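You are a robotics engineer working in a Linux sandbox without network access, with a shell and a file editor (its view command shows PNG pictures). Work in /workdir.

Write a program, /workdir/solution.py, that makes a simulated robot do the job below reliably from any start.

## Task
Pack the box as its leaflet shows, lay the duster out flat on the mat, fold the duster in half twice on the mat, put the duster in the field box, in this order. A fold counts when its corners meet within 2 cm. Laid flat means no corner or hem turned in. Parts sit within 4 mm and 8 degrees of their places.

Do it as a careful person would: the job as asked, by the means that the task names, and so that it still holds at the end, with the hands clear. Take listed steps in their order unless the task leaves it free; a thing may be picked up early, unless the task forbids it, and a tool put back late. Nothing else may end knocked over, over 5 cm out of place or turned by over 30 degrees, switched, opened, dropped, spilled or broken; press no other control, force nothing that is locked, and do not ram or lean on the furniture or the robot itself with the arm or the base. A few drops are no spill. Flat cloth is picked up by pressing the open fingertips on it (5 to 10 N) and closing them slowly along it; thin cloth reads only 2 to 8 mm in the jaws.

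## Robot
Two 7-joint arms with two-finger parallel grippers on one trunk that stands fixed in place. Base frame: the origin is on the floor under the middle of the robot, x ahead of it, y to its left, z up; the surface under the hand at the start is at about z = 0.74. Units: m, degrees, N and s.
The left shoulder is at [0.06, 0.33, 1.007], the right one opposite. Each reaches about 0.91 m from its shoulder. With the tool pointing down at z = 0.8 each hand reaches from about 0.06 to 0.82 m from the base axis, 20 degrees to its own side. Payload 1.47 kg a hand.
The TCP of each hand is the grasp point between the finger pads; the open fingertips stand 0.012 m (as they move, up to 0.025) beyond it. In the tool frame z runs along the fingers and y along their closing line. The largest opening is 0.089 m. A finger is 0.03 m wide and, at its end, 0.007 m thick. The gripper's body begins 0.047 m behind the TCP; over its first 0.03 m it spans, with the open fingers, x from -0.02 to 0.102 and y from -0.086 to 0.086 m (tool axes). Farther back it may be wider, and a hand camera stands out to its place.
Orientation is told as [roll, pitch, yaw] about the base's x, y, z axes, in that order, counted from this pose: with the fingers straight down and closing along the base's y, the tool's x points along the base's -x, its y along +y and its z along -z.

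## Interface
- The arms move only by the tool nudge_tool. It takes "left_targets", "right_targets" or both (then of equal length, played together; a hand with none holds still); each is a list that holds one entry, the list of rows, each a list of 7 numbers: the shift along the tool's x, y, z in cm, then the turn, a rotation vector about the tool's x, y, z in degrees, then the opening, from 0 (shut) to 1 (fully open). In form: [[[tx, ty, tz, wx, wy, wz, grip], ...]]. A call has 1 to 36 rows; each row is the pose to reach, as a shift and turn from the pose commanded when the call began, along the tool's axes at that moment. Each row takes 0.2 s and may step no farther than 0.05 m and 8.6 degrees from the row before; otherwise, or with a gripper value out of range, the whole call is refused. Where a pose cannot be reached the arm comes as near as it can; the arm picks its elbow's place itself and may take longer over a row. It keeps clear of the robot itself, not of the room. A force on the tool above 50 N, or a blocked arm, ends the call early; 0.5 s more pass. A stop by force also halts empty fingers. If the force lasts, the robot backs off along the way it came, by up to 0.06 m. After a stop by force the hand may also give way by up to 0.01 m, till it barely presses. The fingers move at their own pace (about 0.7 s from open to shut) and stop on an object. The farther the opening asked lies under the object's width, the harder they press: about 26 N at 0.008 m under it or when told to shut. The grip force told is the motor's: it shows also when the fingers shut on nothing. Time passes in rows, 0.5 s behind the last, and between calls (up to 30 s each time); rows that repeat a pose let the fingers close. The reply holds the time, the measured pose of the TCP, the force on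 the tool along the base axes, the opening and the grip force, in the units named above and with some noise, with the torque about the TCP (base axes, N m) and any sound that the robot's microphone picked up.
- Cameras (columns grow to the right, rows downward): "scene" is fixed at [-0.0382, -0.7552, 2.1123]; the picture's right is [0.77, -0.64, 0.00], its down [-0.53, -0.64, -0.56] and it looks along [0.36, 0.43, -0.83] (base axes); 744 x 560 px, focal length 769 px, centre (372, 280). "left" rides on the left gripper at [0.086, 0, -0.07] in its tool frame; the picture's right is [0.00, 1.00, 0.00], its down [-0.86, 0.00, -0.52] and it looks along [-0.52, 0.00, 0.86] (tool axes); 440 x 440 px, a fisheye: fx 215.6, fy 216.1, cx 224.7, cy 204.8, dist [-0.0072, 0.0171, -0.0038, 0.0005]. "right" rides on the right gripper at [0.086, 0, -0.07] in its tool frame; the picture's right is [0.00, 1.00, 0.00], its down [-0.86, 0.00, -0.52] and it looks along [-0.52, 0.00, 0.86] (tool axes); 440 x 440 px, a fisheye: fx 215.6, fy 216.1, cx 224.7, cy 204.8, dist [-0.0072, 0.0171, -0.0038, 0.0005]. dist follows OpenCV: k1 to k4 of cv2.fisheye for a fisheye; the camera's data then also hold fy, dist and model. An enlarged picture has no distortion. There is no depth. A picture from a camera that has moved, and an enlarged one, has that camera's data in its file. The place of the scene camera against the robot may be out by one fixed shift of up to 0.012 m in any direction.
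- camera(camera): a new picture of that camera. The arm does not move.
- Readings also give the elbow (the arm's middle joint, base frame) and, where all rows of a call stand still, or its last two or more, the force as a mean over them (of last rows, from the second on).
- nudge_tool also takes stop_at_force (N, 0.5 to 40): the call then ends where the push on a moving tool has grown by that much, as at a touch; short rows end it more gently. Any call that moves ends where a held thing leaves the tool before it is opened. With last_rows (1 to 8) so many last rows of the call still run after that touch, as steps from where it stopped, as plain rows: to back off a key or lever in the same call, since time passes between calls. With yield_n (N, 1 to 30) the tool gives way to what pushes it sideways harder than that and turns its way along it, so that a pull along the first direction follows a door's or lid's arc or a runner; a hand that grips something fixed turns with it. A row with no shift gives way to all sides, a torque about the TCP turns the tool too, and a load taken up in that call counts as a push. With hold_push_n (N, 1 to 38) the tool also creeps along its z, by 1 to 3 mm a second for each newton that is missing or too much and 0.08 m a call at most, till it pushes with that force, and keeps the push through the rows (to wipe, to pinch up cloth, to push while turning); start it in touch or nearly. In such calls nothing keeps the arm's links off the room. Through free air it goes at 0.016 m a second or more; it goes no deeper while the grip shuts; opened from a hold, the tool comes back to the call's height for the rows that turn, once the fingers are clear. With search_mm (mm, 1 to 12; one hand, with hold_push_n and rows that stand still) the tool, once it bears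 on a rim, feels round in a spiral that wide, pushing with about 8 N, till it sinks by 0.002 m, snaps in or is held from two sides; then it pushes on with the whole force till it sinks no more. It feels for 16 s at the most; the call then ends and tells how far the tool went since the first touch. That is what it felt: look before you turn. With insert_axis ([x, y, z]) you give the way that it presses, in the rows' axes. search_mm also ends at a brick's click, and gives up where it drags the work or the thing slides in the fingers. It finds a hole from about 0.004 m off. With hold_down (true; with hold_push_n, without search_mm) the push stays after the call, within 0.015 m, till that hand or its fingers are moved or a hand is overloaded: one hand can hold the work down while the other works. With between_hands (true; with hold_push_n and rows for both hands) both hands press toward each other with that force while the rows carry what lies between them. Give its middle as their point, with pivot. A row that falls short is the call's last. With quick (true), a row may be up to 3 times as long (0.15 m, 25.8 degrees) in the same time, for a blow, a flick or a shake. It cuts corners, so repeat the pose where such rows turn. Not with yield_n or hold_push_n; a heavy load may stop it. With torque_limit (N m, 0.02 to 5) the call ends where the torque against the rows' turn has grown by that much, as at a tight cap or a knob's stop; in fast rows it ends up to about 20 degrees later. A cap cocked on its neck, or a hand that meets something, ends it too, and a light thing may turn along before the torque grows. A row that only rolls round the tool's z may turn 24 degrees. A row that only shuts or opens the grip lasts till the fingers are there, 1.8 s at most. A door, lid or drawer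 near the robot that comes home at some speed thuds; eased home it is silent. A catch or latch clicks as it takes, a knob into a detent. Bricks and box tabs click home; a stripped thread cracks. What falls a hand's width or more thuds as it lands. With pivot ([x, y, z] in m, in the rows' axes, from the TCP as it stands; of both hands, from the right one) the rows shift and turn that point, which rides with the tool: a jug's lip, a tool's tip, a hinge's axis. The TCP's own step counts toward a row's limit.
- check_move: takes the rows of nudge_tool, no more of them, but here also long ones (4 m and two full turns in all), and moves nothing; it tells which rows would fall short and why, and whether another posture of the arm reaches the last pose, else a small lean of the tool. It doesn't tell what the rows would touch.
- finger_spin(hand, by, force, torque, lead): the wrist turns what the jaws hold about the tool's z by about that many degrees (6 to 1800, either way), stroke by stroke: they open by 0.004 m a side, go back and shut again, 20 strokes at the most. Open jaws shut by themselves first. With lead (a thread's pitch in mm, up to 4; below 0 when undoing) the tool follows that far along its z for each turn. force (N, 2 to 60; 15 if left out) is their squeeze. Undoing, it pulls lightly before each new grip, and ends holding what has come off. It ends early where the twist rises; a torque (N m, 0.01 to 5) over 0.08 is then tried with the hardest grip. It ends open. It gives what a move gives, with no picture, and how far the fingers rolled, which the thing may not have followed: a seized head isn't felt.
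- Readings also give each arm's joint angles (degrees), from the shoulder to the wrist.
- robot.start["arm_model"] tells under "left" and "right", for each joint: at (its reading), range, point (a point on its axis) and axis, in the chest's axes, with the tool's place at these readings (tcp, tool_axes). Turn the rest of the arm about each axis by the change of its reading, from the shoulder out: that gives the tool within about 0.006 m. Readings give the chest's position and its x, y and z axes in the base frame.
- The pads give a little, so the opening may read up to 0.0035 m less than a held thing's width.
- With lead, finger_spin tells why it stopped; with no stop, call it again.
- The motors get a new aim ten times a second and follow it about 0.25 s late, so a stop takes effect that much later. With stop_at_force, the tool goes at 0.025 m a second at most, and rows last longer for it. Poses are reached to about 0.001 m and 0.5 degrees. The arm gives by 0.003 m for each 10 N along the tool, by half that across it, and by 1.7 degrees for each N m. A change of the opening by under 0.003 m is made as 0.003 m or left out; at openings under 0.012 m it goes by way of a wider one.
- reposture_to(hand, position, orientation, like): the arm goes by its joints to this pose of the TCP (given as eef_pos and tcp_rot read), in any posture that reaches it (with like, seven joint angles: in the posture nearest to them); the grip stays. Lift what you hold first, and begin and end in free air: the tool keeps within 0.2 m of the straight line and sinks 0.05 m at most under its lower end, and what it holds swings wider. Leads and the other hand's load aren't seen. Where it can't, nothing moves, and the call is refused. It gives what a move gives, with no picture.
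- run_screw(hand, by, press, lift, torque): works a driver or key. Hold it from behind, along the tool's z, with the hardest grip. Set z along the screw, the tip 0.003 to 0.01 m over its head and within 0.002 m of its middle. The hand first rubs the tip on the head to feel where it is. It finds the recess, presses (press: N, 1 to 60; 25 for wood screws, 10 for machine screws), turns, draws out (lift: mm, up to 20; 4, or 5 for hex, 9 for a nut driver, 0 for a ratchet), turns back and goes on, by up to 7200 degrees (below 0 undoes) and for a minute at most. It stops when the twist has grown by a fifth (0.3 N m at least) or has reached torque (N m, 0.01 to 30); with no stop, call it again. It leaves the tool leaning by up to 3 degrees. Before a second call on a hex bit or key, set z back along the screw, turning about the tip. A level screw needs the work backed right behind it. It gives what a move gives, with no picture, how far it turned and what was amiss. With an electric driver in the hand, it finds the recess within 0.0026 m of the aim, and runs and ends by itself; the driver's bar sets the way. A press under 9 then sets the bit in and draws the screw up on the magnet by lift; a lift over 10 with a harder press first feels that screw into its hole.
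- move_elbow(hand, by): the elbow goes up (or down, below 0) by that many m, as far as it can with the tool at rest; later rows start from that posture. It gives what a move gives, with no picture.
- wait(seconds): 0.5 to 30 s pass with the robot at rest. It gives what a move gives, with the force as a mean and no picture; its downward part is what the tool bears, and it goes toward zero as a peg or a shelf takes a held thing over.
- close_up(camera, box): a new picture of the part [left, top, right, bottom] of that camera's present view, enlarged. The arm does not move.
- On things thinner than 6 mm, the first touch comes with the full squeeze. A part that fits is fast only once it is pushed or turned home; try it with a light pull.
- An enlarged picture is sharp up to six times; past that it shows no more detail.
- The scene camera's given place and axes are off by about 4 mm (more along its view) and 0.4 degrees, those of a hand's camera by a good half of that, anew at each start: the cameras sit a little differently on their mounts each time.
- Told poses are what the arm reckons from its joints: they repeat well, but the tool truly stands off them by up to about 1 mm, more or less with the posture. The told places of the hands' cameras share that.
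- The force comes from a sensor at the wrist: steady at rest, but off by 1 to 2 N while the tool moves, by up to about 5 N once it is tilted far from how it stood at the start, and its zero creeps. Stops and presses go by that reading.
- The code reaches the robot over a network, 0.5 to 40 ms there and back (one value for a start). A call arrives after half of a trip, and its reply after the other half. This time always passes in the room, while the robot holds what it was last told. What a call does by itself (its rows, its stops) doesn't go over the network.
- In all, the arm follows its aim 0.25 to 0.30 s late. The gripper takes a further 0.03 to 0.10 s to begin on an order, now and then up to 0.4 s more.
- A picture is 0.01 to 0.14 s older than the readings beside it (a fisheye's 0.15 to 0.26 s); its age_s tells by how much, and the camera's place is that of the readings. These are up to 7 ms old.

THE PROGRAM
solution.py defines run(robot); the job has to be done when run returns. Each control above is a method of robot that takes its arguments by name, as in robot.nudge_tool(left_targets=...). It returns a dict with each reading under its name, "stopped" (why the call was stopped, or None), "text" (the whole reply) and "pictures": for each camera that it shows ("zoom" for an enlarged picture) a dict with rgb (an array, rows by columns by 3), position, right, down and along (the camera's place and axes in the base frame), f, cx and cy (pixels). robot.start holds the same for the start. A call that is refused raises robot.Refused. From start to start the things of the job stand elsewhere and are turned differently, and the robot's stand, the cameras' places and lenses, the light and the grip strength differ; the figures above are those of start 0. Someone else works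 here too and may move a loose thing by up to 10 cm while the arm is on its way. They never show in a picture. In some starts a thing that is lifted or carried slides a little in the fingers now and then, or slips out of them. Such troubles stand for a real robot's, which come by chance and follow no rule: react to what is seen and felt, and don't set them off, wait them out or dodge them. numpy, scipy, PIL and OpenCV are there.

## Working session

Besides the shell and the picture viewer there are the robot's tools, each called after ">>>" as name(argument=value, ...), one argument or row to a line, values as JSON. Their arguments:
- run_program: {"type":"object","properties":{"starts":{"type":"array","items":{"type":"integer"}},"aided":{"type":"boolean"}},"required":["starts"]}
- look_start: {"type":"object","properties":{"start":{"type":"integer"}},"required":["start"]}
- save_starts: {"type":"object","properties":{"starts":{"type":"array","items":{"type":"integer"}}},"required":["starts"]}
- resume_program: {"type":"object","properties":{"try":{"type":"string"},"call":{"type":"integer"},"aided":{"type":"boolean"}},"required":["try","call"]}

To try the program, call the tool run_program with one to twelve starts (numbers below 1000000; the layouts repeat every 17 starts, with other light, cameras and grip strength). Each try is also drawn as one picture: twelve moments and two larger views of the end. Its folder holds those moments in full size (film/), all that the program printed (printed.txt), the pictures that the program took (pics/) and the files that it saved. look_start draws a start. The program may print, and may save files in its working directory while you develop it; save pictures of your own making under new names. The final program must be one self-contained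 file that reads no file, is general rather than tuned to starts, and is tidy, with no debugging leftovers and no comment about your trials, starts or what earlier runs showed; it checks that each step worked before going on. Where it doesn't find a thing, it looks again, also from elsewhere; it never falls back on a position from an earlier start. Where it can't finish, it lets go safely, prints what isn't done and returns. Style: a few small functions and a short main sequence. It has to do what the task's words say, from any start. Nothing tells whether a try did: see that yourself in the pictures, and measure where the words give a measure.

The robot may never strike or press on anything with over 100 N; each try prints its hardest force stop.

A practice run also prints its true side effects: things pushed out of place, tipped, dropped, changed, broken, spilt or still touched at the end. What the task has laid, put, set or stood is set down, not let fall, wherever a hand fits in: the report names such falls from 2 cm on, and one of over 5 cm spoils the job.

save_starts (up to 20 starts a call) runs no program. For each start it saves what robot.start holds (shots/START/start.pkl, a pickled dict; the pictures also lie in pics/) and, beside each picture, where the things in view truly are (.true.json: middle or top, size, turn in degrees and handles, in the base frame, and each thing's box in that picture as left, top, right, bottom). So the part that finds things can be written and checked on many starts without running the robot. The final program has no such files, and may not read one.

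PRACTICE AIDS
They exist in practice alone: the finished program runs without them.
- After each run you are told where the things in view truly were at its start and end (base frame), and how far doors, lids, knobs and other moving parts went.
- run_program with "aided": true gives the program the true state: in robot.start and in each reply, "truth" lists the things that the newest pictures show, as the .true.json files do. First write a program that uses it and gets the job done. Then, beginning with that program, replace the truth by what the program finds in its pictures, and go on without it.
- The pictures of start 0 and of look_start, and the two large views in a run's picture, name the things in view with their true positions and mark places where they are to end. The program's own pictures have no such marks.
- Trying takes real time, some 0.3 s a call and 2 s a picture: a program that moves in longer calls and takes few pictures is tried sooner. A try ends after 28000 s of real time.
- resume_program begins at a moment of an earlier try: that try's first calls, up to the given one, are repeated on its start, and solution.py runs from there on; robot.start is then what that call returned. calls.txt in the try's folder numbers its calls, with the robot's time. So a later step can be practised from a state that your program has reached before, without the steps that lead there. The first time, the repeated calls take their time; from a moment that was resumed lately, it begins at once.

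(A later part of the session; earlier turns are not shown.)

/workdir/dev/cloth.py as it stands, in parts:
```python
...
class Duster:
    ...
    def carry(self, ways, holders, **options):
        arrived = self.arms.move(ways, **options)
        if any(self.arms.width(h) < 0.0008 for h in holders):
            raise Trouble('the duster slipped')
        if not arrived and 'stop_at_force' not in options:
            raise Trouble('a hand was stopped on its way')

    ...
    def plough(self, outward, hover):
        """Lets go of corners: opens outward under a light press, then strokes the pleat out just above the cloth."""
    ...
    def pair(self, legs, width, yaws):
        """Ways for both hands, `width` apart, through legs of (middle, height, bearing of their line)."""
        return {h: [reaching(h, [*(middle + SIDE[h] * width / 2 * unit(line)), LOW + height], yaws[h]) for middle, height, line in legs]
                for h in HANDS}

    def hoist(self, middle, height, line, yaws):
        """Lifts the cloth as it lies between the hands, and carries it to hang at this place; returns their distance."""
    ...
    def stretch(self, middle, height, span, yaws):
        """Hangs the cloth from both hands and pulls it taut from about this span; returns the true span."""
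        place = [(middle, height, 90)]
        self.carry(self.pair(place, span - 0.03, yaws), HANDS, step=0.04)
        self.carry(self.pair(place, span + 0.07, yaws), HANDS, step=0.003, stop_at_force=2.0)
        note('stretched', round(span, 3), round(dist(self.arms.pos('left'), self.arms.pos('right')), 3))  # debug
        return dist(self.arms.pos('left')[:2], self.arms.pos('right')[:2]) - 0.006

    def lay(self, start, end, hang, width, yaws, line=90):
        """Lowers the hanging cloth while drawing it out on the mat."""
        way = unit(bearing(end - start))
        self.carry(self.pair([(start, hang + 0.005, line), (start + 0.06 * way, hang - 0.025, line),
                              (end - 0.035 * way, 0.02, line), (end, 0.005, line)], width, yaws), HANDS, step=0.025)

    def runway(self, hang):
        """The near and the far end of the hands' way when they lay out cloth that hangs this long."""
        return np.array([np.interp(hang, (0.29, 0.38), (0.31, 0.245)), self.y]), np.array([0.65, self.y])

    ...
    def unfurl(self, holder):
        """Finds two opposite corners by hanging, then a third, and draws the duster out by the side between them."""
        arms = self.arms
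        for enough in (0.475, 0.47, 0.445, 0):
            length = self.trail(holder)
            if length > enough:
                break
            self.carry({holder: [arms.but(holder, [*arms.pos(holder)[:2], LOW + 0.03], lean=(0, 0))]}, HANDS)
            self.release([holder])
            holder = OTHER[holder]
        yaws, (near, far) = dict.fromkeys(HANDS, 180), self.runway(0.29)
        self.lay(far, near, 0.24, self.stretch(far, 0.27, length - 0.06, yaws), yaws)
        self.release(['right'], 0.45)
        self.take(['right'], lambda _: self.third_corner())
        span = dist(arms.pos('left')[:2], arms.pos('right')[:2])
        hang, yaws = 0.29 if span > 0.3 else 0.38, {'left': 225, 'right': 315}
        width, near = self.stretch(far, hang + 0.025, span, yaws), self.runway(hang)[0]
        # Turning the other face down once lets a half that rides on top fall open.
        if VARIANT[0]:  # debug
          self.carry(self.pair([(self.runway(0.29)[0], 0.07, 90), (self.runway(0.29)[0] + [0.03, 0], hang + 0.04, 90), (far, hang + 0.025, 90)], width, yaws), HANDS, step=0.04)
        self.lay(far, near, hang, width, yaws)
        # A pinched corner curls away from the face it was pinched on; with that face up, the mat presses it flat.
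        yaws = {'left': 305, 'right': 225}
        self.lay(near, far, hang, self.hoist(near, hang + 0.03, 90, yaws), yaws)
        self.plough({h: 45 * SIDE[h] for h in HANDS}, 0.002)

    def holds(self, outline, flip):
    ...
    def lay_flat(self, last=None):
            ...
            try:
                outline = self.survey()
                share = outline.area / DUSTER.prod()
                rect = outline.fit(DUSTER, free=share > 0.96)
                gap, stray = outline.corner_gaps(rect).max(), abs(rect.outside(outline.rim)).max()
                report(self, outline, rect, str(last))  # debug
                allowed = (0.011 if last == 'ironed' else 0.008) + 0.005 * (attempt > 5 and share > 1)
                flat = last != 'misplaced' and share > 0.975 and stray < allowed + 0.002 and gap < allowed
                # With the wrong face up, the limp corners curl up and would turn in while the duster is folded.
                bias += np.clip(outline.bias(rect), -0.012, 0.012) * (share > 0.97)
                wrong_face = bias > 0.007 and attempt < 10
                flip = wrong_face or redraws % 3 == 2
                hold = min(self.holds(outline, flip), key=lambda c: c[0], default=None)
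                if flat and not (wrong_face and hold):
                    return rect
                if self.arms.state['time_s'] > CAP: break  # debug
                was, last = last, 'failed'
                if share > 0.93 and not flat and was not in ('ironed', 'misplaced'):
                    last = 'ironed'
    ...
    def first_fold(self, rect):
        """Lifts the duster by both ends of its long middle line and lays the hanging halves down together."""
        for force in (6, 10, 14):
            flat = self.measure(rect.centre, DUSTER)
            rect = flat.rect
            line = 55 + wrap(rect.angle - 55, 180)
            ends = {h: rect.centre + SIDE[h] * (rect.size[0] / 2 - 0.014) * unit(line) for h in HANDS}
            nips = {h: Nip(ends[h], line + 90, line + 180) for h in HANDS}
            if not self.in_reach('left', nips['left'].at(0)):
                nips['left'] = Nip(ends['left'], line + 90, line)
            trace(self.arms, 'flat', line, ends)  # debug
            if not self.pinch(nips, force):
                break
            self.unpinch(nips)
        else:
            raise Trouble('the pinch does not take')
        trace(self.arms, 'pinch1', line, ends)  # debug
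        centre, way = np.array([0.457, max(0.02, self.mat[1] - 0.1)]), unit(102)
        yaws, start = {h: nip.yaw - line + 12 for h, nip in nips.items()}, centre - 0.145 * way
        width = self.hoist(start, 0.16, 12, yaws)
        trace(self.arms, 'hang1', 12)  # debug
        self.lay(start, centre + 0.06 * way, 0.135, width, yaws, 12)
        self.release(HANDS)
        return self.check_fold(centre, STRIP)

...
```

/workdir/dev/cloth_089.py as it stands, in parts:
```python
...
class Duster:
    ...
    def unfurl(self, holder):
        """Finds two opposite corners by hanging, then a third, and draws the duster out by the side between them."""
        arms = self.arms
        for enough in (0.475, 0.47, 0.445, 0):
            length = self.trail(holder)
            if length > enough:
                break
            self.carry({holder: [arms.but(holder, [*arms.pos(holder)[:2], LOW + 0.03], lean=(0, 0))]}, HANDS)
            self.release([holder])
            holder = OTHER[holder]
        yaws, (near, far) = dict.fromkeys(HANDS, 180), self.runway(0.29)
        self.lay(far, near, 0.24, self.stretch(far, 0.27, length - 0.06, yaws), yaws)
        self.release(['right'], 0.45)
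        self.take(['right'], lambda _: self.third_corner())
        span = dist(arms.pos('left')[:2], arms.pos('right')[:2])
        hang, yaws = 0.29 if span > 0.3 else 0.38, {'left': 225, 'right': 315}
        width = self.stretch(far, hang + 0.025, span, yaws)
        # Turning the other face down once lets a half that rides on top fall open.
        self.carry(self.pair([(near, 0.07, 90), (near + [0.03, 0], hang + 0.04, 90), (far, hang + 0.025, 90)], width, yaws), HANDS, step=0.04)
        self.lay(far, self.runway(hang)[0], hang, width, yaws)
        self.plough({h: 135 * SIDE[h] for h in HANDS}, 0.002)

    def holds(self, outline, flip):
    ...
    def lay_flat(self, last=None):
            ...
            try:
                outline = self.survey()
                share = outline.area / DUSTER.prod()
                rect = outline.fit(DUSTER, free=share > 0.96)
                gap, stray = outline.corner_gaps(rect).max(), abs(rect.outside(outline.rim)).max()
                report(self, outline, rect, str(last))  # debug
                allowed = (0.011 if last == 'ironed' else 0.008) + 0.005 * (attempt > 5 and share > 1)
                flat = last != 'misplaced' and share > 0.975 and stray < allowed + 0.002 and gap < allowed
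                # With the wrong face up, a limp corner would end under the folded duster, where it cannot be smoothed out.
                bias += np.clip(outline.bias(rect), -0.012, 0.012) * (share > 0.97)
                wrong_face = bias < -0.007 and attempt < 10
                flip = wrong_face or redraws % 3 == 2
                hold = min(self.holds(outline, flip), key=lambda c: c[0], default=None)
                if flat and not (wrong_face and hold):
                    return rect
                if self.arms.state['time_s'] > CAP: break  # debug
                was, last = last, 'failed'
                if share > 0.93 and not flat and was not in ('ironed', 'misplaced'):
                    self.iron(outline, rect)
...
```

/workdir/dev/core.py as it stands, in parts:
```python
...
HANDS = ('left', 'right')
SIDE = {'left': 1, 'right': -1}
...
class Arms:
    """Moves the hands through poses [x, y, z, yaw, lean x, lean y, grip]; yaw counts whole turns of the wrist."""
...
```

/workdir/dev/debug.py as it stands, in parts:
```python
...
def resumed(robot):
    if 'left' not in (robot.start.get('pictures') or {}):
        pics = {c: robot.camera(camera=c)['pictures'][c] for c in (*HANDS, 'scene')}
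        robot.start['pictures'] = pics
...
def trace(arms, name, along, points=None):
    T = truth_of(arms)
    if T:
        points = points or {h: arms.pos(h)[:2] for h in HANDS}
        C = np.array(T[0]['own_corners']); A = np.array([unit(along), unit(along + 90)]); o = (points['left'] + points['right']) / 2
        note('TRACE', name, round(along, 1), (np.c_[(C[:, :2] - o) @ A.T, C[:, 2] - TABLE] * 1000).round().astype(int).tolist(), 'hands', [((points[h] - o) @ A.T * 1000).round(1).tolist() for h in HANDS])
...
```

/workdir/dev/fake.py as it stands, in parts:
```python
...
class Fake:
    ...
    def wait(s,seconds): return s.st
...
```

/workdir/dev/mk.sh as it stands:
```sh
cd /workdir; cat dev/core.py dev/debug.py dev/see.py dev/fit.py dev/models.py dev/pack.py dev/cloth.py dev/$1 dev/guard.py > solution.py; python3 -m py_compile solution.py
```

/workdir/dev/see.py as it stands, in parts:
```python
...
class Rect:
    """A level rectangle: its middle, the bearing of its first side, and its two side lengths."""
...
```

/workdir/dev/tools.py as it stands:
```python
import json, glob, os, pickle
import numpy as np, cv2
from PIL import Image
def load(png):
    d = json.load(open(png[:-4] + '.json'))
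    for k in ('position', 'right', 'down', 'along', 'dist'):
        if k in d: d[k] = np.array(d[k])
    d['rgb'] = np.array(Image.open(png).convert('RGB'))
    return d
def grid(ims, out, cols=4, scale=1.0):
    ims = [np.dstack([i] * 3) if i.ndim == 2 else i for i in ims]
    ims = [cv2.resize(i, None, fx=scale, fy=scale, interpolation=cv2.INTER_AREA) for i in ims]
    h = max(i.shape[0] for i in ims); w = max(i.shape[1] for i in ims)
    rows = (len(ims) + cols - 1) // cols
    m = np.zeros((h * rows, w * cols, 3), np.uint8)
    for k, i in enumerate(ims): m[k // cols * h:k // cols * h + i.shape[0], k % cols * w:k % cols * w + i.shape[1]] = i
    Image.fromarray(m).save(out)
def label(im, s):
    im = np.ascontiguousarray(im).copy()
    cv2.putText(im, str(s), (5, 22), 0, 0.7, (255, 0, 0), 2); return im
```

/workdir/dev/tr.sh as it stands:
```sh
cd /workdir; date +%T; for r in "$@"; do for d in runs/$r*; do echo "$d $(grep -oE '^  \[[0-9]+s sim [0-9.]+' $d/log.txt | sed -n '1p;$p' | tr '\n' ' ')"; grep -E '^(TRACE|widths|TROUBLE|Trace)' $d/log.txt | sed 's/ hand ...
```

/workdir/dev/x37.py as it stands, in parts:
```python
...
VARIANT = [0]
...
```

```bash
cd /workdir; python3 dev/cu.py 090 | cut -c1-330; python3 dev/rel.py 090 | grep -v -E "down|lifted|VARIANT|NUDGE|hang2" | cut -c1-130
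```

```text
090_start65 c0 c- c0 c2 T3 u+[25,1,14,1] c1c2 r+[12,1,8,1] i+[8,8,5,1] | F1
090_start66 c0 c- c0 c2 T3 u+[19,1,3,1] c1 c2 r+[12,1,5,1] i+[8,1,4,1] c0c3 r+[12,1,4,1] i+[10,1,3,1] c1c2 r-[1,3,3,15] i-[1,20,1,5] c0c3 r+[10,1,5,11] i+[1,1,3,1] | F1
090_start67 c0 c2 c0 T3 c1c2 r+[1,5,1,1] c3c2 r+[6,2,6,1] i+[7,2,1,1] | F1
090_start69 c0 c2 c0 c2 c0 T3 u+[16,1,3,5] c1c2 r+[1,1,1,8] i+[1,1,1,6] c0c3 r+[1,1,1,2] i+[1,1,1,6] c0c3 r-[18,17,6,1] i-[16,21,5,1] c1 c2 r+[1,1,1,9]
090_start70 c0 c2 c0 T3 u+[1,1,1,1] i+[1,1,1,1] | F1
090_start71 c0 c- c0 c2 T3 u+[1,1,3,1] c1c2 r+[5,1,9,1] c0c3 r+[10,1,6,1] i+[4,1,3,1] c1c2 r-[1,11,8,18] i-[1,14,1,17] c0c3 r+[12,1,4,3] i+[6,1,4,3] | F1
090_start72 c3 c2 c0 T3 u+[12,1,1,1] i+[1,2,1,1] c1c2 r+[1,5,1,1] i+[1,9,1,1] c0c3 r+[3,10,1,1] i+[1,6,1,1] | F1
090_start73 c1 c3 T0 u+[1,1,1,12] i+[1,1,1,10] c2c3 r+[1,1,1,2] i+[1,3,-5,5] c1c0 r+[1,1,1,7] i+[1,1,1,7] c1c0 r-[8,18,2,8] i-[9,17,3,4] c3 c2 r+[1,1,8,10] i+[1,5,1,9] c1c0 r+[1,1,1,11]
090_start74 c0 c2 c0 c2 c0 T3 u+[35,1,4,1] c1 c2 r+[6,1,1,1] i+[4,9,5,1] c1c2 r+[5,1,1,1] i+[4,8,1,1] c1c2 r-[1,16,10,15] i-[1,6,6,20] c1c2 r+[4,11,1,1] | F1
090_start75 c0 c2 c0 T3 u+[1,8,6,1] c1c2 r+[15,6,1,1] c3c2 r+[4,1,2,7] i+[4,1,1,7] c0c1 r-[17,14,18,2] i-[17,14,18,2] c3c2 r+[4,1,22,1] i+[5,1,8,1] c0c1 r+[8,2,2,1] i+[8,1,1,1]
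090_start76 
090_start77 c2 c0 c2 c0 T3 u+[11,1,8,1] i+[9,1,5,1] | F1
090_start65
    strip  BO-BI [1, -2, 0] TO-TI [3, -7, 18] [3, 2, 1, 0]
    fold         BO [-8, 20, 1]      TI [1, 13, 9]       TO [2, 15, 28]      BIz  2 xy 22 3d 30
    fold         BO [-7, 20, 1]      TI [2, 13, 9]       TO [2, 15, 28]      BIz  2 xy 21 3d 30
    carried      BO [-6, 19, 59]     TI [4, 16, 58]      TO [21, 12, 71]     BIz 55 xy 28 3d 30
    INBOX 0.25 -0.0051
    stowed       BO [-7, 7, 10]      TI [0, 19, 16]      TO [-14, 7, 28]     BIz 14 xy 19 3d 22
090_start66
    strip  BO-BI [6, 6, 5] TO-TI [14, -20, 5] [3, 2, 1, 0]
    fold         BO [-28, 9, 2]      TI [-21, 14, 10]    TO [-16, -22, 19]   BIz  2 xy 36 3d 37
    TROUBLE the edges of the fold do not meet
    TROUBLE the edges of the fold do not meet
090_start67
    strip  BO-BI [2, 0, 7] TO-TI [7, -3, 1] [1, 0, 3, 2]
    fold         BO [-19, 13, 1]     TI [-2, 8, 9]       TO [-5, 7, 10]      BIz  3 xy 23 3d 23
    fold         BO [-19, 12, 1]     TI [-2, 7, 9]       TO [-5, 6, 10]      BIz  3 xy 22 3d 23
    carried      BO [-46, -61, 54]   TI [2, -11, 1]      TO [-19, -73, 55]   BIz  1 xy 76 3d 93
    INBOX 0.212 0.0327
    TROUBLE the duster does not lie folded in the box
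    TROUBLE the duster does not lie flat
    TROUBLE the duster does not lie flat
090_start69
    TROUBLE the duster does not lie flat
    TROUBLE the duster does not lie flat
090_start70
    strip  BO-BI [7, -1, 0] TO-TI [3, 1, 2] [3, 2, 1, 0]
    fold         BO [-19, -2, 2]     TI [0, 1, 9]        TO [2, 4, 10]       BIz  1 xy 22 3d 23
    fold         BO [-20, -3, 2]     TI [0, 1, 9]        TO [1, 4, 10]       BIz  1 xy 22 3d 24
    carried      BO [-28, 13, 66]    TI [19, 4, 55]      TO [16, -5, 66]     BIz 54 xy 48 3d 49
    INBOX 0.247 -0.0089
    stowed       BO [-12, 4, 9]      TI [0, 2, 16]       TO [-7, -3, 14]     BIz  9 xy 13 3d 14
090_start71
    strip  BO-BI [0, -4, 5] TO-TI [1, -2, 3] [3, 2, 1, 0]
    fold         BO [-24, -29, 1]    TI [-6, -1, 14]     TO [-24, -47, 8]    BIz  4 xy 53 3d 53
    TROUBLE the edges of the fold do not meet
    TROUBLE the edges of the fold do not meet
090_start72
    strip  BO-BI [1, -3, 0] TO-TI [1, -3, 8] [3, 2, 1, 0]
    fold         BO [-6, 6, 1]       TI [0, 2, 8]        TO [2, 3, 15]       BIz  2 xy 9 3d 16
    fold         BO [-6, 7, 1]       TI [1, 2, 8]        TO [3, 4, 15]       BIz  2 xy 9 3d 17
    carried      BO [0, 1, 57]       TI [22, -2, 54]     TO [23, -12, 61]    BIz 54 xy 26 3d 27
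    INBOX 0.244 -0.0072
    stowed       BO [-7, 3, 7]       TI [0, 6, 13]       TO [-3, -2, 21]     BIz  7 xy 9 3d 15
090_start73
    TROUBLE the place is out of reach
    TROUBLE the place is out of reach
    TROUBLE the duster does not lie flat
    TROUBLE the duster does not lie flat
090_start74
    strip  BO-BI [-1, -5, -1] TO-TI [13, -13, 13] [3, 2, 1, 0]
    fold         BO [-18, -2, 2]     TI [-22, -5, 3]     TO [-9, 6, 13]      BIz  1 xy 23 3d 23
    fold         BO [-17, -3, 2]     TI [-18, -14, 1]    TO [-11, -18, 14]   BIz  1 xy 23 3d 25
    fold         BO [-18, -3, 2]     TI [-19, -14, 1]    TO [-12, -18, 14]   BIz  1 xy 24 3d 25
    carried      BO [-9, -52, 60]    TI [12, 7, 1]       TO [-7, -57, 57]    BIz  8 xy 67 3d 87
    INBOX 0.18 0.0371
    stowed       BO [-66, -80, 13]   TI [-26, -16, 8]    TO [-65, -78, 14]   BIz 31 xy 104 3d 105
    TROUBLE the duster does not lie folded in the box
    TROUBLE the duster does not lie folded in the box
090_start75
    TROUBLE the place is out of reach
    TROUBLE the duster does not lie flat
    TROUBLE the duster does not lie flat
090_start76
    TROUBLE the duster slipped
    TROUBLE the place is out of reach
    TROUBLE a hand was stopped on its way
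    TROUBLE the place is out of reach
    TROUBLE the duster slipped
    TROUBLE the duster does not lie flat
    TROUBLE the duster does not lie flat
090_start77
    strip  BO-BI [2, -4, 1] TO-TI [0, -1, 3] [3, 2, 1, 0]
    fold         BO [-3, 12, 2]      TI [2, 4, 16]       TO [4, 6, 17]       BIz  6 xy 12 3d 18
    fold         BO [-3, 12, 2]      TI [2, 4, 16]       TO [4, 7, 17]       BIz  6 xy 12 3d 17
    carried      BO [-8, 12, 56]     TI [20, 8, 55]      TO [30, 0, 63]      BIz 55 xy 40 3d 40
    INBOX 0.246 -0.0092
    stowed       BO [-8, 3, 11]      TI [1, 4, 21]       TO [-2, 0, 25]      BIz 16 xy 9 3d 16
```

```bash
cd /workdir; for d in runs/08[89]_start* runs/090_start*; do awk -v n=${d##*/} '/^widths \{.right.: [0-9.]*\}/{w=$3} /^widths 0/{c=$2} /^widths \{.left/{p=p" "$3$5} /^INBOX/{print n, "pinch", w, "carried", c, $0, substr(p, length(p)-44)}' $d/log.txt; done; grep -n "TRACE flat" -B8 runs/089_start55/log.txt | cut -c1-120; sed -n '1,3p' runs/089_start55/calls.txt; awk '$0 ~ /12[5-9]\.|13[0-9]\./' runs/089_start55/calls.txt | cut -c1-100 | head -20
```

```text
088_start35 pinch 0.0072} carried 0.004 INBOX 0.224 -0.001 02} 0.0032,0.0023} 0.004,0.0023} 0.004,0.002}
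088_start36 pinch 0.0075} carried 0.0027 INBOX 0.25 -0.0129 7} 0.0027,0.0024} 0.002,0.0041} 0.002,0.0027}
088_start41 pinch 0.0068} carried 0.0034 INBOX 0.248 -0.007  0.0027,0.0027} 0.0053,0.0023} 0.0042,0.0023}
088_start42 pinch 0.0067} carried 0.004 INBOX 0.25 -0.003 17} 0.0027,0.0027} 0.004,0.0036} 0.004,0.004}
088_start43 pinch 0.0067} carried 0.0043 INBOX 0.243 -0.0091  0.0031,0.0029} 0.0041,0.0043} 0.0041,0.0043}
088_start49 pinch 0.0077} carried 0.007 INBOX 0.242 -0.0113  0.0026,0.0029} 0.0019,0.0032} 0.0019,0.0029}
088_start50 pinch 0.0033} carried 0.0033 INBOX 0.242 -0.001 29} 0.0033,0.0029} 0.0035,0.004} 0.002,0.002}
089_start52 pinch 0.0104} carried 0.0099 INBOX 0.239 0.0371  0.0029,0.0029} 0.0043,0.0032} 0.0043,0.0023}
089_start53 pinch 0.008} carried 0.0056 INBOX 0.244 -0.0108 } 0.0032,0.0024} 0.0044,0.0032} 0.0044,0.002}
089_start54 pinch 0.0043} carried 0.0041 INBOX 0.248 -0.0051  0.0028,0.0028} 0.0048,0.0028} 0.0048,0.0028}
089_start55 pinch 0.0041} carried 0.0036 INBOX 0.249 0.0009  0.0024,0.0029} 0.0048,0.0031} 0.0048,0.0019}
089_start58 pinch 0.0055} carried 0.0036 INBOX 0.239 -0.0107  0.0032,0.0025} 0.0029,0.0021} 0.0025,0.0021}
089_start59 pinch 0.0036} carried 0.0036 INBOX 0.243 -0.0079 } 0.0032,0.0027} 0.004,0.0032} 0.0036,0.0024}
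089_start60 pinch 0.0107} carried 0.0107 INBOX 0.298 0.0369  0.0044,0.0022} 0.0048,0.0022} 0.0041,0.0022}
089_start61 pinch 0.0051} carried 0.0035 INBOX 0.269 -0.0029  0.0027,0.0027} 0.0065,0.0024} 0.0043,0.0024}
089_start64 pinch 0.0072} carried 0.0052 INBOX 0.242 -0.0091 } 0.0028,0.0028} 0.0036,0.0036} 0.0036,0.002}
090_start65 pinch 0.007} carried 0.0031 INBOX 0.25 -0.0051 2} 0.0023,0.0027} 0.002,0.0027} 0.002,0.0027}
090_start67 pinch 0.002} carried 0.002 INBOX 0.212 0.0327 24} 0.0033,0.0033} 0.002,0.004} 0.002,0.0024}
090_start70 pinch 0.007} carried 0.0048 INBOX 0.247 -0.0089  0.0038,0.0029} 0.0045,0.0019} 0.0045,0.0019}
090_start72 pinch 0.0048} carried 0.0045 INBOX 0.244 -0.0072  0.0029,0.0032} 0.0045,0.0019} 0.0045,0.0019}
090_start74 pinch 0.004} carried 0.002 INBOX 0.18 0.0371 4} 0.0024,0.0024} 0.002,0.0044} 0.002,0.0027}
090_start77 pinch 0.0044} carried 0.0044 INBOX 0.246 -0.0092  0.0028,0.0028} 0.0044,0.0028} 0.0044,0.0028}
85-  picture TRUTH [[0.291, 0.23, 0.749], [0.591, 0.237, 0.741], [0.602, -0.175, 0.749], [0.292, -0.166, 0.756]] open 0.
86-REPORT unfurled 127 s share 0.986 off 6 bias 6 gaps [6, 1, 5, 4] true [-1, 1, -1, 0] 0.97 0.756
87-  [579s sim 128.7] 3 rows l [0.4437, 0.0732, 1.1051] [-0.4, -0.2, -89.7] F [0.0, -0.3, 0.7] w 0.0888 e [0.09, 0.3, 1.
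88-  picture TRUTH [[0.291, 0.23, 0.749], [0.591, 0.237, 0.741], [0.602, -0.175, 0.749], [0.292, -0.166, 0.756]] open 0.
89-  [582s sim 131.2] 9 rows l [0.4444, 0.0001, 1.1046] [0.0, -0.1, 107.5] F [-0.3, -0.2, 0.9] w 0.0888 e [0.14, 0.29, 1
90-  [584s sim 132.3] 3 rows l [0.4441, -0.0073, 1.1055] [-0.1, -0.1, 90.3] F [-0.3, -0.1, 0.6] w 0.0888 e [0.14, 0.29, 
91-  picture TRUTH [[0.291, 0.23, 0.749], [0.591, 0.237, 0.741], [0.602, -0.175, 0.749], [0.292, -0.166, 0.756]] open 0.
92-MEASURE [0.441 0.03 ] [0.405 0.309] -89.2 stray 0.0056
93:TRACE flat 90.8 [[202, 148, 9], [205, -152, 1], [-207, -158, 9], [-194, 152, 16]] hands [[188.3, -0.0], [-188.3, 0.0]
1 2.4 s nudge_tool
2 4.5 s nudge_tool
3 4.5 s close_up
68 127.4 s nudge_tool
69 127.4 s close_up
70 127.5 s close_up
71 128.7 s nudge_tool
72 128.7 s close_up
73 131.2 s nudge_tool
74 132.3 s nudge_tool
75 132.3 s close_up
76 132.5 s close_up
77 135.6 s nudge_tool
78 136.9 s nudge_tool
79 138.0 s nudge_tool
80 139.3 s nudge_tool
```

```bash
cd /workdir; python3 dev/pk2.py 090 67,74,72,77,70,71,66,65 0.75 -1 4 2>&1 | tail -3; ls runs/090_start67 | tr '\n' ' '
```

```text
calls.txt data.pkl dbg01_None.png dbg02_heap.png dbg03_trail.png dbg04_trail.png dbg05_W.png dbg06_unfurled.png dbg07_hold.png dbg08_redrawn.png dbg09_hold.png dbg10_redrawn.png dbg11_ironed.png dbg12_measure.png dbg13_measure.png dbg14_measure.png dbg15_measure.png dbg16_box.png dbg17_box.png dbg18_None.png film film.png log.txt pics printed.txt solution.py 
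```

View /workdir/tmp/m.png

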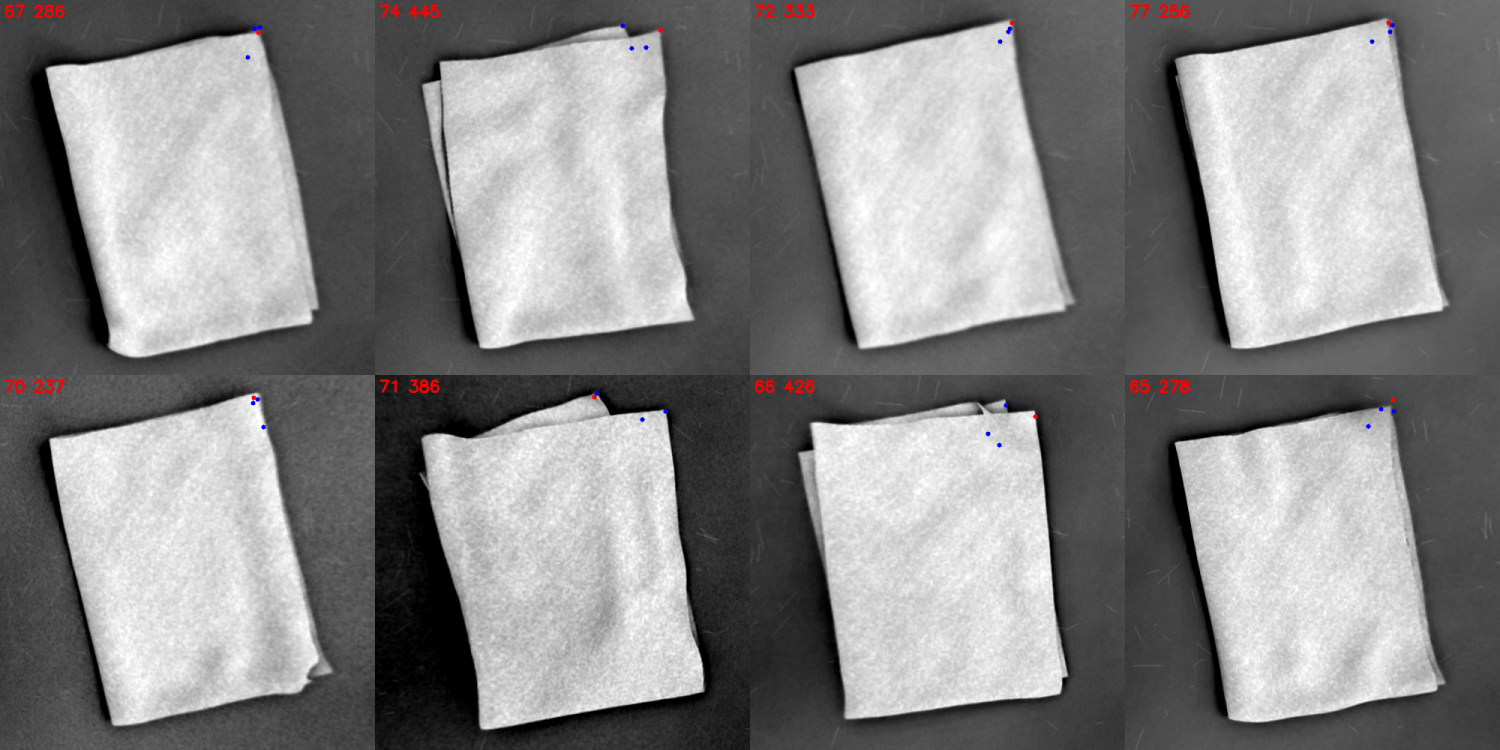

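```bash
cd /workdir/dev; python3 - <<'EOF'
def sub(f, a, b, n=1):
    s=open(f).read(); assert s.count(a)>=1, (f,a); open(f,'w').write(s.replace(a,b) if n==0 else s.replace(a,b,n))
sub('cloth.py','''        self.lay(far, near, hang, width, yaws)
        # A pinched corner curls away from the face it was pinched on; with that face up, the mat presses it flat.
        yaws = {'left': 305, 'right': 225}
        self.lay(near, far, hang, self.hoist(near, hang + 0.03, 90, yaws), yaws)
        self.plough({h: 45 * SIDE[h] for h in HANDS}, 0.002)
''','''        self.lay(far, self.runway(hang)[0], hang, width, yaws)
        self.plough({h: 135 * SIDE[h] for h in HANDS}, 0.002)
''')
sub('cloth.py','''        width, near = self.stretch(far, hang + 0.025, span, yaws), self.runway(hang)[0]
''','''        width = self.stretch(far, hang + 0.025, span, yaws)
''')
sub('cloth.py','''        if VARIANT[0]:  # debug
          self.carry(self.pair([(self.runway(0.29)[0], 0.07, 90), (self.runway(0.29)[0] + [0.03, 0], hang + 0.04, 90), (far, hang + 0.025, 90)], width, yaws), HANDS, step=0.04)
''','''        self.carry(self.pair([(near, 0.07, 90), (near + [0.03, 0], hang + 0.04, 90), (far, hang + 0.025, 90)], width, yaws), HANDS, step=0.04)
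''')
sub('cloth.py','''                # With the wrong face up, the limp corners curl up and would turn in while the duster is folded.
''','''                # With the wrong face up, a limp corner would end under the folded duster, where it cannot be smoothed out.
''')
sub('cloth.py','wrong_face = bias > 0.007','wrong_face = bias < -0.007')
sub('cloth.py','''        self.lay(start, centre + 0.06 * way, 0.135, width, yaws, 12)
''','''        self.carry(self.pair([(centre + v * way, z, 12) for v, z in LEGS], width, yaws), HANDS, step=0.025)
''')
sub('cloth.py','centre - 0.145 * way','centre + LEGS[0][0] * way')
EOF
cat > x38.py <<'EOF'


CAP = 3000
LEGS = ((-0.145, 0.14), (-0.135, 0.128), (-0.065, 0.118), (-0.01, 0.085), (0.04, 0.025), (0.06, 0.005))


def run(robot):
    resumed(robot)
    robot.start.update({k: v for k, v in robot.wait(seconds=0.5).items() if k != 'pictures'})
    arms = Arms(robot)
    d = Duster(arms, [0.482, 0.024])
    def stop(centre, size):
        trace(arms, 'strip', 12)
    d.check_fold = stop
    d.first_fold(Rect(0.441, 0.03, 90.8, 0.41, 0.311))
EOF
sh mk.sh x38.py
```

```text
(no output)
```

>>> resume_program(
  try="089_start55",
  call=68,
  aided=true,
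)

```text
start 55: the program ran to its end; ended at 160 s after 23 calls; force stops 0; side effects: none; picture: runs/091_start55/film.png
truly, at the start (base frame, m): flight pack middle [0.573, -0.399, 0.795], turned -76.0 degrees; flight pack middle [0.629, -0.392, 0.795], turned -90.0 degrees; glue bottle middle [0.649, -0.498, 0.791], turned 60.0 degrees; propeller tube middle [0.657, -0.307, 0.807], turned -171.0 degrees; cell checker middle [0.582, -0.488, 0.778], turned 131.0 degrees; duster middle [0.688, 0.021, 0.763], its own corners [[0.624, 0.107, 0.741], [0.597, 0.017, 0.748], [0.799, -0.068, 0.741], [0.64, 0.078, 0.784]], 18% lying open; mat top [0.482, 0.024, 0.74], turned -90.0 degrees; field box top [0.343, -0.421, 0.746], turned -90.0 degrees; charging chart middle [0.243, -0.764, 0.873], turned 0.0 degrees; field box middle [0.375, -0.421, 0.763], turned -90.0 degrees
truly, at the end (base frame, m): flight pack middle [0.573, -0.399, 0.795], turned -76.0 degrees; flight pack middle [0.629, -0.392, 0.795], turned -90.0 degrees; glue bottle middle [0.649, -0.498, 0.791], turned 60.0 degrees; propeller tube middle [0.657, -0.307, 0.807], turned -171.0 degrees; cell checker middle [0.582, -0.488, 0.778], turned 131.0 degrees; duster middle [0.459, 0.01, 0.743], its own corners [[0.675, -0.011, 0.743], [0.673, -0.018, 0.748], [0.272, -0.106, 0.755], [0.276, -0.103, 0.741]], 50% lying open; mat top [0.482, 0.024, 0.74], turned -90.0 degrees; field box top [0.343, -0.421, 0.746], turned -90.0 degrees; laundry tub middle [0.872, 0.104, 0.782], turned -90.0 degrees; teal t-shirt middle [0.881, 0.114, 0.779], its own corners (two of the hem, then the upper outer ends) [[0.8, 0.119, 0.746], [0.876, 0.137, 0.745], [0.897, 0.015, 0.745], [0.82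, 0.187, 0.747]], the middle of its top edge [0.973, 0.061, 0.746], 17% lying open; folded teal t-shirt middle [0.378, 0.461, 0.771], turned -89.0 degrees; folded teal t-shirt middle [0.376, 0.453, 0.75], turned -91.0 degrees
```

```bash
cd /workdir; grep -h -E "^TRACE|^widths|Error" runs/091*/log.txt | cut -c1-200; grep -h -E "^TRACE" runs/089_start55/log.txt | head -4
```

```text
TRACE flat 90.8 [[202, 148, 9], [205, -152, 1], [-207, -157, 9], [-194, 152, 16]] hands [[188.3, -0.0], [-188.3, 0.0]]
widths {'left': 0.0029, 'right': 0.0029}
TRACE pinch1 90.8 [[206, 136, 5], [206, -139, 1], [-209, -140, 11], [-196, 132, 16]] hands [[188.3, -0.0], [-188.3, 0.0]]
TRACE hang1 12 [[202, 1, 20], [199, -25, 15], [-214, -25, 22], [-190, 14, 27]] hands [[189.6, 0.1], [-189.6, -0.1]]
TRACE strip 12 [[207, -136, 3], [204, -142, 8], [-207, -145, 15], [-202, -143, 1]] hands [[190.1, -0.0], [-190.1, 0.0]]
TRACE flat 90.8 [[202, 148, 9], [205, -152, 1], [-207, -158, 9], [-194, 152, 16]] hands [[188.3, -0.0], [-188.3, 0.0]]
TRACE pinch1 90.8 [[204, 137, 5], [205, -138, 1], [-210, -140, 11], [-198, 132, 16]] hands [[188.3, -0.0], [-188.3, 0.0]]
TRACE hang1 12 [[201, 17, 23], [199, -9, 15], [-214, -28, 24], [-192, 11, 26]] hands [[189.9, 0.7], [-189.9, -0.7]]
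TRACE strip 12.4 [[204, -43, 1], [201, -50, 9], [-209, -50, 15], [-190, -32, 1]] hands [[0.3, 56.9], [-0.3, -56.9]]
```

```bash
cd /workdir; grep -v picture runs/090_start76/log.txt | sed -E 's/ F \[[^]]*\]//g; s/ e \[[^]]*\]//g; s/\[[0-9]+s sim/[/' | cut -c1-200 | awk '/sim|\[ /{t=$2+0} t>96 && t<150 || t>268 && t<322' | head -90
```

```text
  [ 100.6] 22 rows l [0.3134, 0.2926, 1.0839] [-20.9, 13.2, -67.5] w 0.0 q7 118 | r [0.3138, -0.1097, 1.0833] [-2.2, -8.5, -123.9] w 0.0029 q7 -38
  NOTE ['stopped in row 21 (left hand): the held thing left the tool; the commanded pose is now the measured one']
  [ 104.7] 18 rows l [0.5498, 0.4372, 1.0203] [-0.2, -0.2, -179.9] w 0.0888 q7 -12 | r [0.3137, -0.1097, 1.0833] [-2.2, -8.5, -123.9] w 0.0029 q7 -38
ELBOW right [-0.0109, -0.318, 1.296] 106.0
  [ 108.0] 7 rows l [0.5499, 0.4369, 1.0205] [-0.2, -0.1, -179.8] w 0.0888 q7 -12 | r [0.4603, 0.0916, 1.0835] [-2.4, -8.5, -124.0] w 0.0029 q7 -1
  [ 110.0] 7 rows l [0.5499, 0.4371, 1.0203] [-0.2, -0.1, -179.8] w 0.0888 q7 -12 | r [0.4606, 0.0918, 0.7845] [0.1, -0.3, -124.2] w 0.0029 q7 6
  [ 111.0] 1 rows l [0.5499, 0.4371, 1.0203] [-0.2, -0.1, -179.8] w 0.0888 q7 -12 | r [0.4609, 0.0918, 0.7836] [0.1, -0.2, -124.2] w 0.0179 q7 6
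  [ 112.3] 3 rows l [0.5499, 0.4371, 1.0203] [-0.2, -0.1, -179.8] w 0.0888 q7 -12 | r [0.4606, 0.0916, 0.8742] [0.2, 0.0, -124.2] w 0.0179 q7 2
  [ 114.2] 7 rows l [0.5025, 0.1573, 1.1203] [0.2, 0.0, -90.2] w 0.0888 q7 111 | r [0.4202, -0.2634, 1.0201] [0.0, -0.2, -179.8] w 0.0888 q7 5
REPORT failed 114 s share 0.241 off 129 bias -24 gaps [226, 26, 308, 104] true [312, 72, 302, 168] 0.22 0.81
  [ 115.1] 1 rows l [0.5026, 0.1575, 1.1202] [0.2, 0.0, -90.2] w 0.0888 q7 111 | r [0.421, -0.2634, 1.0198] [0.2, 0.3, 179.7] w 0.0888 q7 6
  [ 116.4] 4 rows l [0.3978, 0.0575, 0.8556] [0.0, 0.1, -90.0] w 0.0532 q7 130 | r [0.4208, -0.2633, 1.0197] [0.2, 0.2, 179.8] w 0.0888 q7 6
  [ 117.6] 3 rows l [0.3983, 0.0567, 0.7671] [0.1, -0.1, -90.0] w 0.054 q7 136 | r [0.4206, -0.2633, 1.0198] [0.2, 0.3, 179.8] w 0.0888 q7 6
  [ 118.9] 4 rows l [0.3979, 0.0571, 0.7672] [0.2, -0.3, -90.0] w 0.054 q7 136 | r [0.4207, -0.2633, 1.0197] [0.2, 0.2, 179.8] w 0.0888 q7 6
  [ 121.8] 11 rows l [0.4004, 0.0582, 0.7699] [0.2, -0.5, -89.7] w 0.0081 q7 136 | r [0.4207, -0.2633, 1.0197] [0.2, 0.2, 179.8] w 0.0888 q7 6
widths {'left': 0.0081}
  [ 127.5] 25 rows l [0.4614, 0.052, 1.2845] [6.3, 9.3, -179.6] w 0.0032 q7 37 | r [0.4498, -0.2431, 1.0398] [0.3, -28.1, 90.2] w 0.0888 q7 75
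hang 0.22
  [ 132.1] 20 rows l [0.4615, 0.3678, 0.8352] [-0.2, 0.1, -90.0] w 0.0032 q7 85 | r [0.4612, -0.0622, 1.0405] [-0.3, -0.2, 89.6] w 0.0888 q7 124
  [ 133.2] 3 rows l [0.4617, 0.3679, 0.8349] [-0.2, 0.1, -90.2] w 0.0032 q7 85 | r [0.4592, -0.0634, 1.0405] [-0.1, 0.2, 90.2] w 0.0888 q7 124
TROUBLE the place is out of reach
  [ 136.6] 14 rows l [0.4617, 0.368, 0.8349] [-0.2, 0.1, -90.2] w 0.0032 q7 85 | r [0.4201, -0.2628, 1.019] [-0.4, 0.0, -179.7] w 0.0888 q7 4
  [ 139.9] 10 rows l [0.4596, 0.0928, 0.9501] [0.1, 0.0, -90.1] w 0.0032 q7 121 | r [0.4198, -0.263, 1.0191] [-0.3, 0.0, -179.8] w 0.0888 q7 4
  [ 141.4] 4 rows l [0.4598, 0.0936, 0.7846] [0.1, 0.0, -90.1] w 0.0032 q7 128 | r [0.4197, -0.2631, 1.0191] [-0.3, 0.0, -179.8] w 0.0888 q7 4
  [ 143.2] 1 rows l [0.46, 0.0926, 0.784] [-0.1, 0.2, -90.2] w 0.0179 q7 128 | r [0.4198, -0.2631, 1.0191] [-0.3, 0.0, -179.8] w 0.0888 q7 4
  [ 144.3] 3 rows l [0.4594, 0.0918, 0.8734] [-0.1, 0.1, -90.2] w 0.0179 q7 123 | r [0.4202, -0.263, 1.019] [-0.3, -0.1, -179.8] w 0.0888 q7 4
  [ 145.8] 5 rows l [0.5036, 0.1582, 1.1202] [0.1, 0.1, -90.1] w 0.0888 q7 111 | r [0.4205, -0.2627, 1.02] [0.1, -0.3, 179.7] w 0.0888 q7 5
REPORT failed 146 s share 0.18 off 115 bias 56 gaps [263, 339, 19, 95] true [308, 354, 94, 115] 0.19 0.819
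  [ 147.5] 5 rows l [0.5496, 0.4359, 1.0203] [0.1, -0.3, 179.7] w 0.0888 q7 -13 | r [0.4205, -0.263, 1.0199] [0.1, -0.3, 179.7] w 0.0888 q7 5
  [ 149.1] 5 rows l [0.5492, 0.4362, 1.02] [-0.1, -0.2, -179.9] w 0.0888 q7 -12 | r [0.4358, -0.0084, 0.8541] [0.1, 0.1, 89.9] w 0.0536 q7 141
  [ 271.2] 14 rows l [0.65, 0.1935, 1.1682] [8.6, 5.5, -134.5] w 0.0044 q7 63 | r [0.6495, -0.0092, 1.164] [20.9, -6.1, -46.1] w 0.0008 q7 -103
  NOTE ['stopped in row 14 (right hand): the held thing left the tool; the commanded pose is now the measured one']
  [ 275.7] 20 rows l [0.6501, 0.1935, 1.168] [8.6, 5.5, -134.5] w 0.0044 q7 63 | r [0.4194, -0.2625, 1.0202] [-0.2, 0.1, 179.9] w 0.0888 q7 8
  [ 278.5] 7 rows l [0.4597, 0.0906, 1.1001] [8.6, 5.5, -134.5] w 0.0044 q7 74 | r [0.4197, -0.2626, 1.0201] [-0.1, 0.0, -180.0] w 0.0888 q7 8
  [ 280.6] 8 rows l [0.4607, 0.0907, 0.7838] [0.0, 0.0, -135.0] w 0.0044 q7 86 | r [0.4197, -0.2627, 1.0203] [-0.1, 0.1, -180.0] w 0.0888 q7 8
  [ 281.5] 1 rows l [0.4596, 0.091, 0.7837] [0.0, 0.0, -135.0] w 0.0192 q7 86 | r [0.4197, -0.2626, 1.0201] [-0.1, 0.0, -180.0] w 0.0888 q7 8
  [ 282.7] 3 rows l [0.4596, 0.091, 0.8738] [0.1, 0.0, -135.0] w 0.0192 q7 79 | r [0.4197, -0.2626, 1.0201] [-0.1, 0.0, -180.0] w 0.0888 q7 8
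  [ 285.0] 5 rows l [0.5044, 0.1573, 1.1194] [-0.1, 0.0, -89.9] w 0.0888 q7 112 | r [0.4197, -0.2627, 1.0194] [-0.1, 0.0, -180.0] w 0.0888 q7 8
REPORT failed 285 s share 0.203 off 135 bias 35 gaps [306, 302, 76, 12] true [328, 326, 100, 81] 0.21 0.811
  [ 285.9] 1 rows l [0.5044, 0.1573, 1.1194] [-0.1, 0.0, -89.9] w 0.0888 q7 112 | r [0.4197, -0.2627, 1.0193] [-0.1, 0.0, -180.0] w 0.0888 q7 8
  [ 287.8] 3 rows l [0.5288, 0.1148, 0.8555] [0.1, -0.1, -89.9] w 0.0532 q7 122 | r [0.4198, -0.2633, 1.0202] [-0.1, 0.0, -180.0] w 0.0888 q7 8
  [ 288.9] 3 rows l [0.5295, 0.115, 0.7692] [-0.2, 0.0, -90.4] w 0.0543 q7 125 | r [0.4196, -0.2634, 1.0203] [-0.1, 0.0, -180.0] w 0.0888 q7 8
  [ 290.2] 4 rows l [0.5275, 0.1152, 0.7683] [-0.1, 0.4, -90.0] w 0.0543 q7 126 | r [0.4196, -0.2634, 1.0202] [-0.1, 0.0, -180.0] w 0.0888 q7 8
  [ 294.6] 11 rows l [0.5288, 0.1131, 0.7736] [0.4, -0.4, -90.0] w 0.0081 q7 126 | r [0.4196, -0.2634, 1.0202] [-0.1, 0.0, -180.0] w 0.0888 q7 8
widths {'left': 0.0081}
  [ 300.9] 25 rows l [0.4599, 0.0579, 1.2842] [6.8, 9.8, -178.9] w 0.0032 q7 37 | r [0.4502, -0.2429, 1.0398] [0.1, -27.7, 89.9] w 0.0888 q7 78
hang 0.22
  [ 305.4] 20 rows l [0.4599, 0.3678, 0.8342] [-0.1, 0.2, -90.3] w 0.0032 q7 85 | r [0.4598, -0.0627, 1.0399] [-0.1, -0.1, 89.9] w 0.0888 q7 124
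  [ 306.6] 3 rows l [0.4601, 0.3678, 0.8346] [0.0, 0.3, -90.4] w 0.0032 q7 85 | r [0.4601, -0.0634, 1.0399] [0.1, 0.3, 89.9] w 0.0888 q7 124
TROUBLE the place is out of reach
  [ 310.2] 14 rows l [0.4604, 0.3677, 0.8343] [0.0, 0.3, -90.4] w 0.0032 q7 85 | r [0.4207, -0.2623, 1.0195] [-0.3, 0.2, -179.8] w 0.0888 q7 8
  [ 313.5] 10 rows l [0.4617, 0.0934, 0.9506] [0.0, 0.1, -90.2] w 0.0032 q7 121 | r [0.421, -0.263, 1.0192] [-0.3, 0.1, -179.8] w 0.0888 q7 8
  [ 314.8] 4 rows l [0.461, 0.0925, 0.7857] [-0.1, 0.1, -90.2] w 0.0032 q7 132 | r [0.4209, -0.2631, 1.0191] [-0.3, 0.1, -179.8] w 0.0888 q7 8
  [ 316.5] 1 rows l [0.4609, 0.0936, 0.7842] [-0.1, 0.1, -90.1] w 0.0185 q7 132 | r [0.421, -0.263, 1.0192] [-0.3, 0.1, -179.8] w 0.0888 q7 8
  [ 317.7] 3 rows l [0.4607, 0.0936, 0.8738] [-0.1, 0.1, -90.2] w 0.0185 q7 124 | r [0.421, -0.2629, 1.0191] [-0.3, 0.1, -179.8] w 0.0888 q7 8
  [ 319.2] 5 rows l [0.5036, 0.1566, 1.1208] [0.1, 0.1, -90.4] w 0.0888 q7 111 | r [0.4201, -0.2626, 1.0207] [0.2, -0.1, -179.9] w 0.0888 q7 8
REPORT failed 319 s share 0.168 off 141 bias -30 gaps [9, 165, 254, 311] true [37, 156, 290, 331] 0.16 0.813
  [ 320.1] 1 rows l [0.5037, 0.1567, 1.1206] [0.0, 0.1, -90.3] w 0.0888 q7 111 | r [0.4198, -0.2637, 1.0195] [0.1, -0.1, -179.9] w 0.0888 q7 8
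  [ 321.6] 4 rows l [0.3889, 0.0988, 0.8546] [0.0, 0.0, -90.0] w 0.0536 q7 123 | r [0.4198, -0.2636, 1.0194] [0.2, -0.1, -179.9] w 0.0888 q7 8
```

```bash
cd /workdir; for d in runs/08[5-9]_start* runs/090_start*; do n=$(grep -c "held thing left" $d/log.txt); m=$(grep -c "duster slipped" $d/log.txt); t=$(tail -1 $d/calls.txt | cut -d' ' -f2); s=${d##*start}; [ $((n+m)) -gt 0 ] && echo "${d##*/} layout $((s%17)) left $n slipped $m time $t: $(grep -B1 'held thing left' $d/log.txt | grep -o 'sim [0-9.]*' | cut -d' ' -f2 | tr '\n' ' ')"; done; ls -d runs/08[5-9]_start* runs/090_start* | wc -l
```

```text
088_start36 layout 2 left 3 slipped 0 time 630.3: 136.2 175.6 233.6 
088_start39 layout 5 left 1 slipped 1 time 591.1: 382.9 
088_start44 layout 10 left 2 slipped 0 time 575.0: 70.2 244.3 
088_start50 layout 16 left 1 slipped 0 time 454.1: 25.0 
090_start73 layout 5 left 1 slipped 0 time 357.4: 275.9 
090_start76 layout 8 left 3 slipped 2 time 446.6: 100.6 271.2 430.9 
38
```

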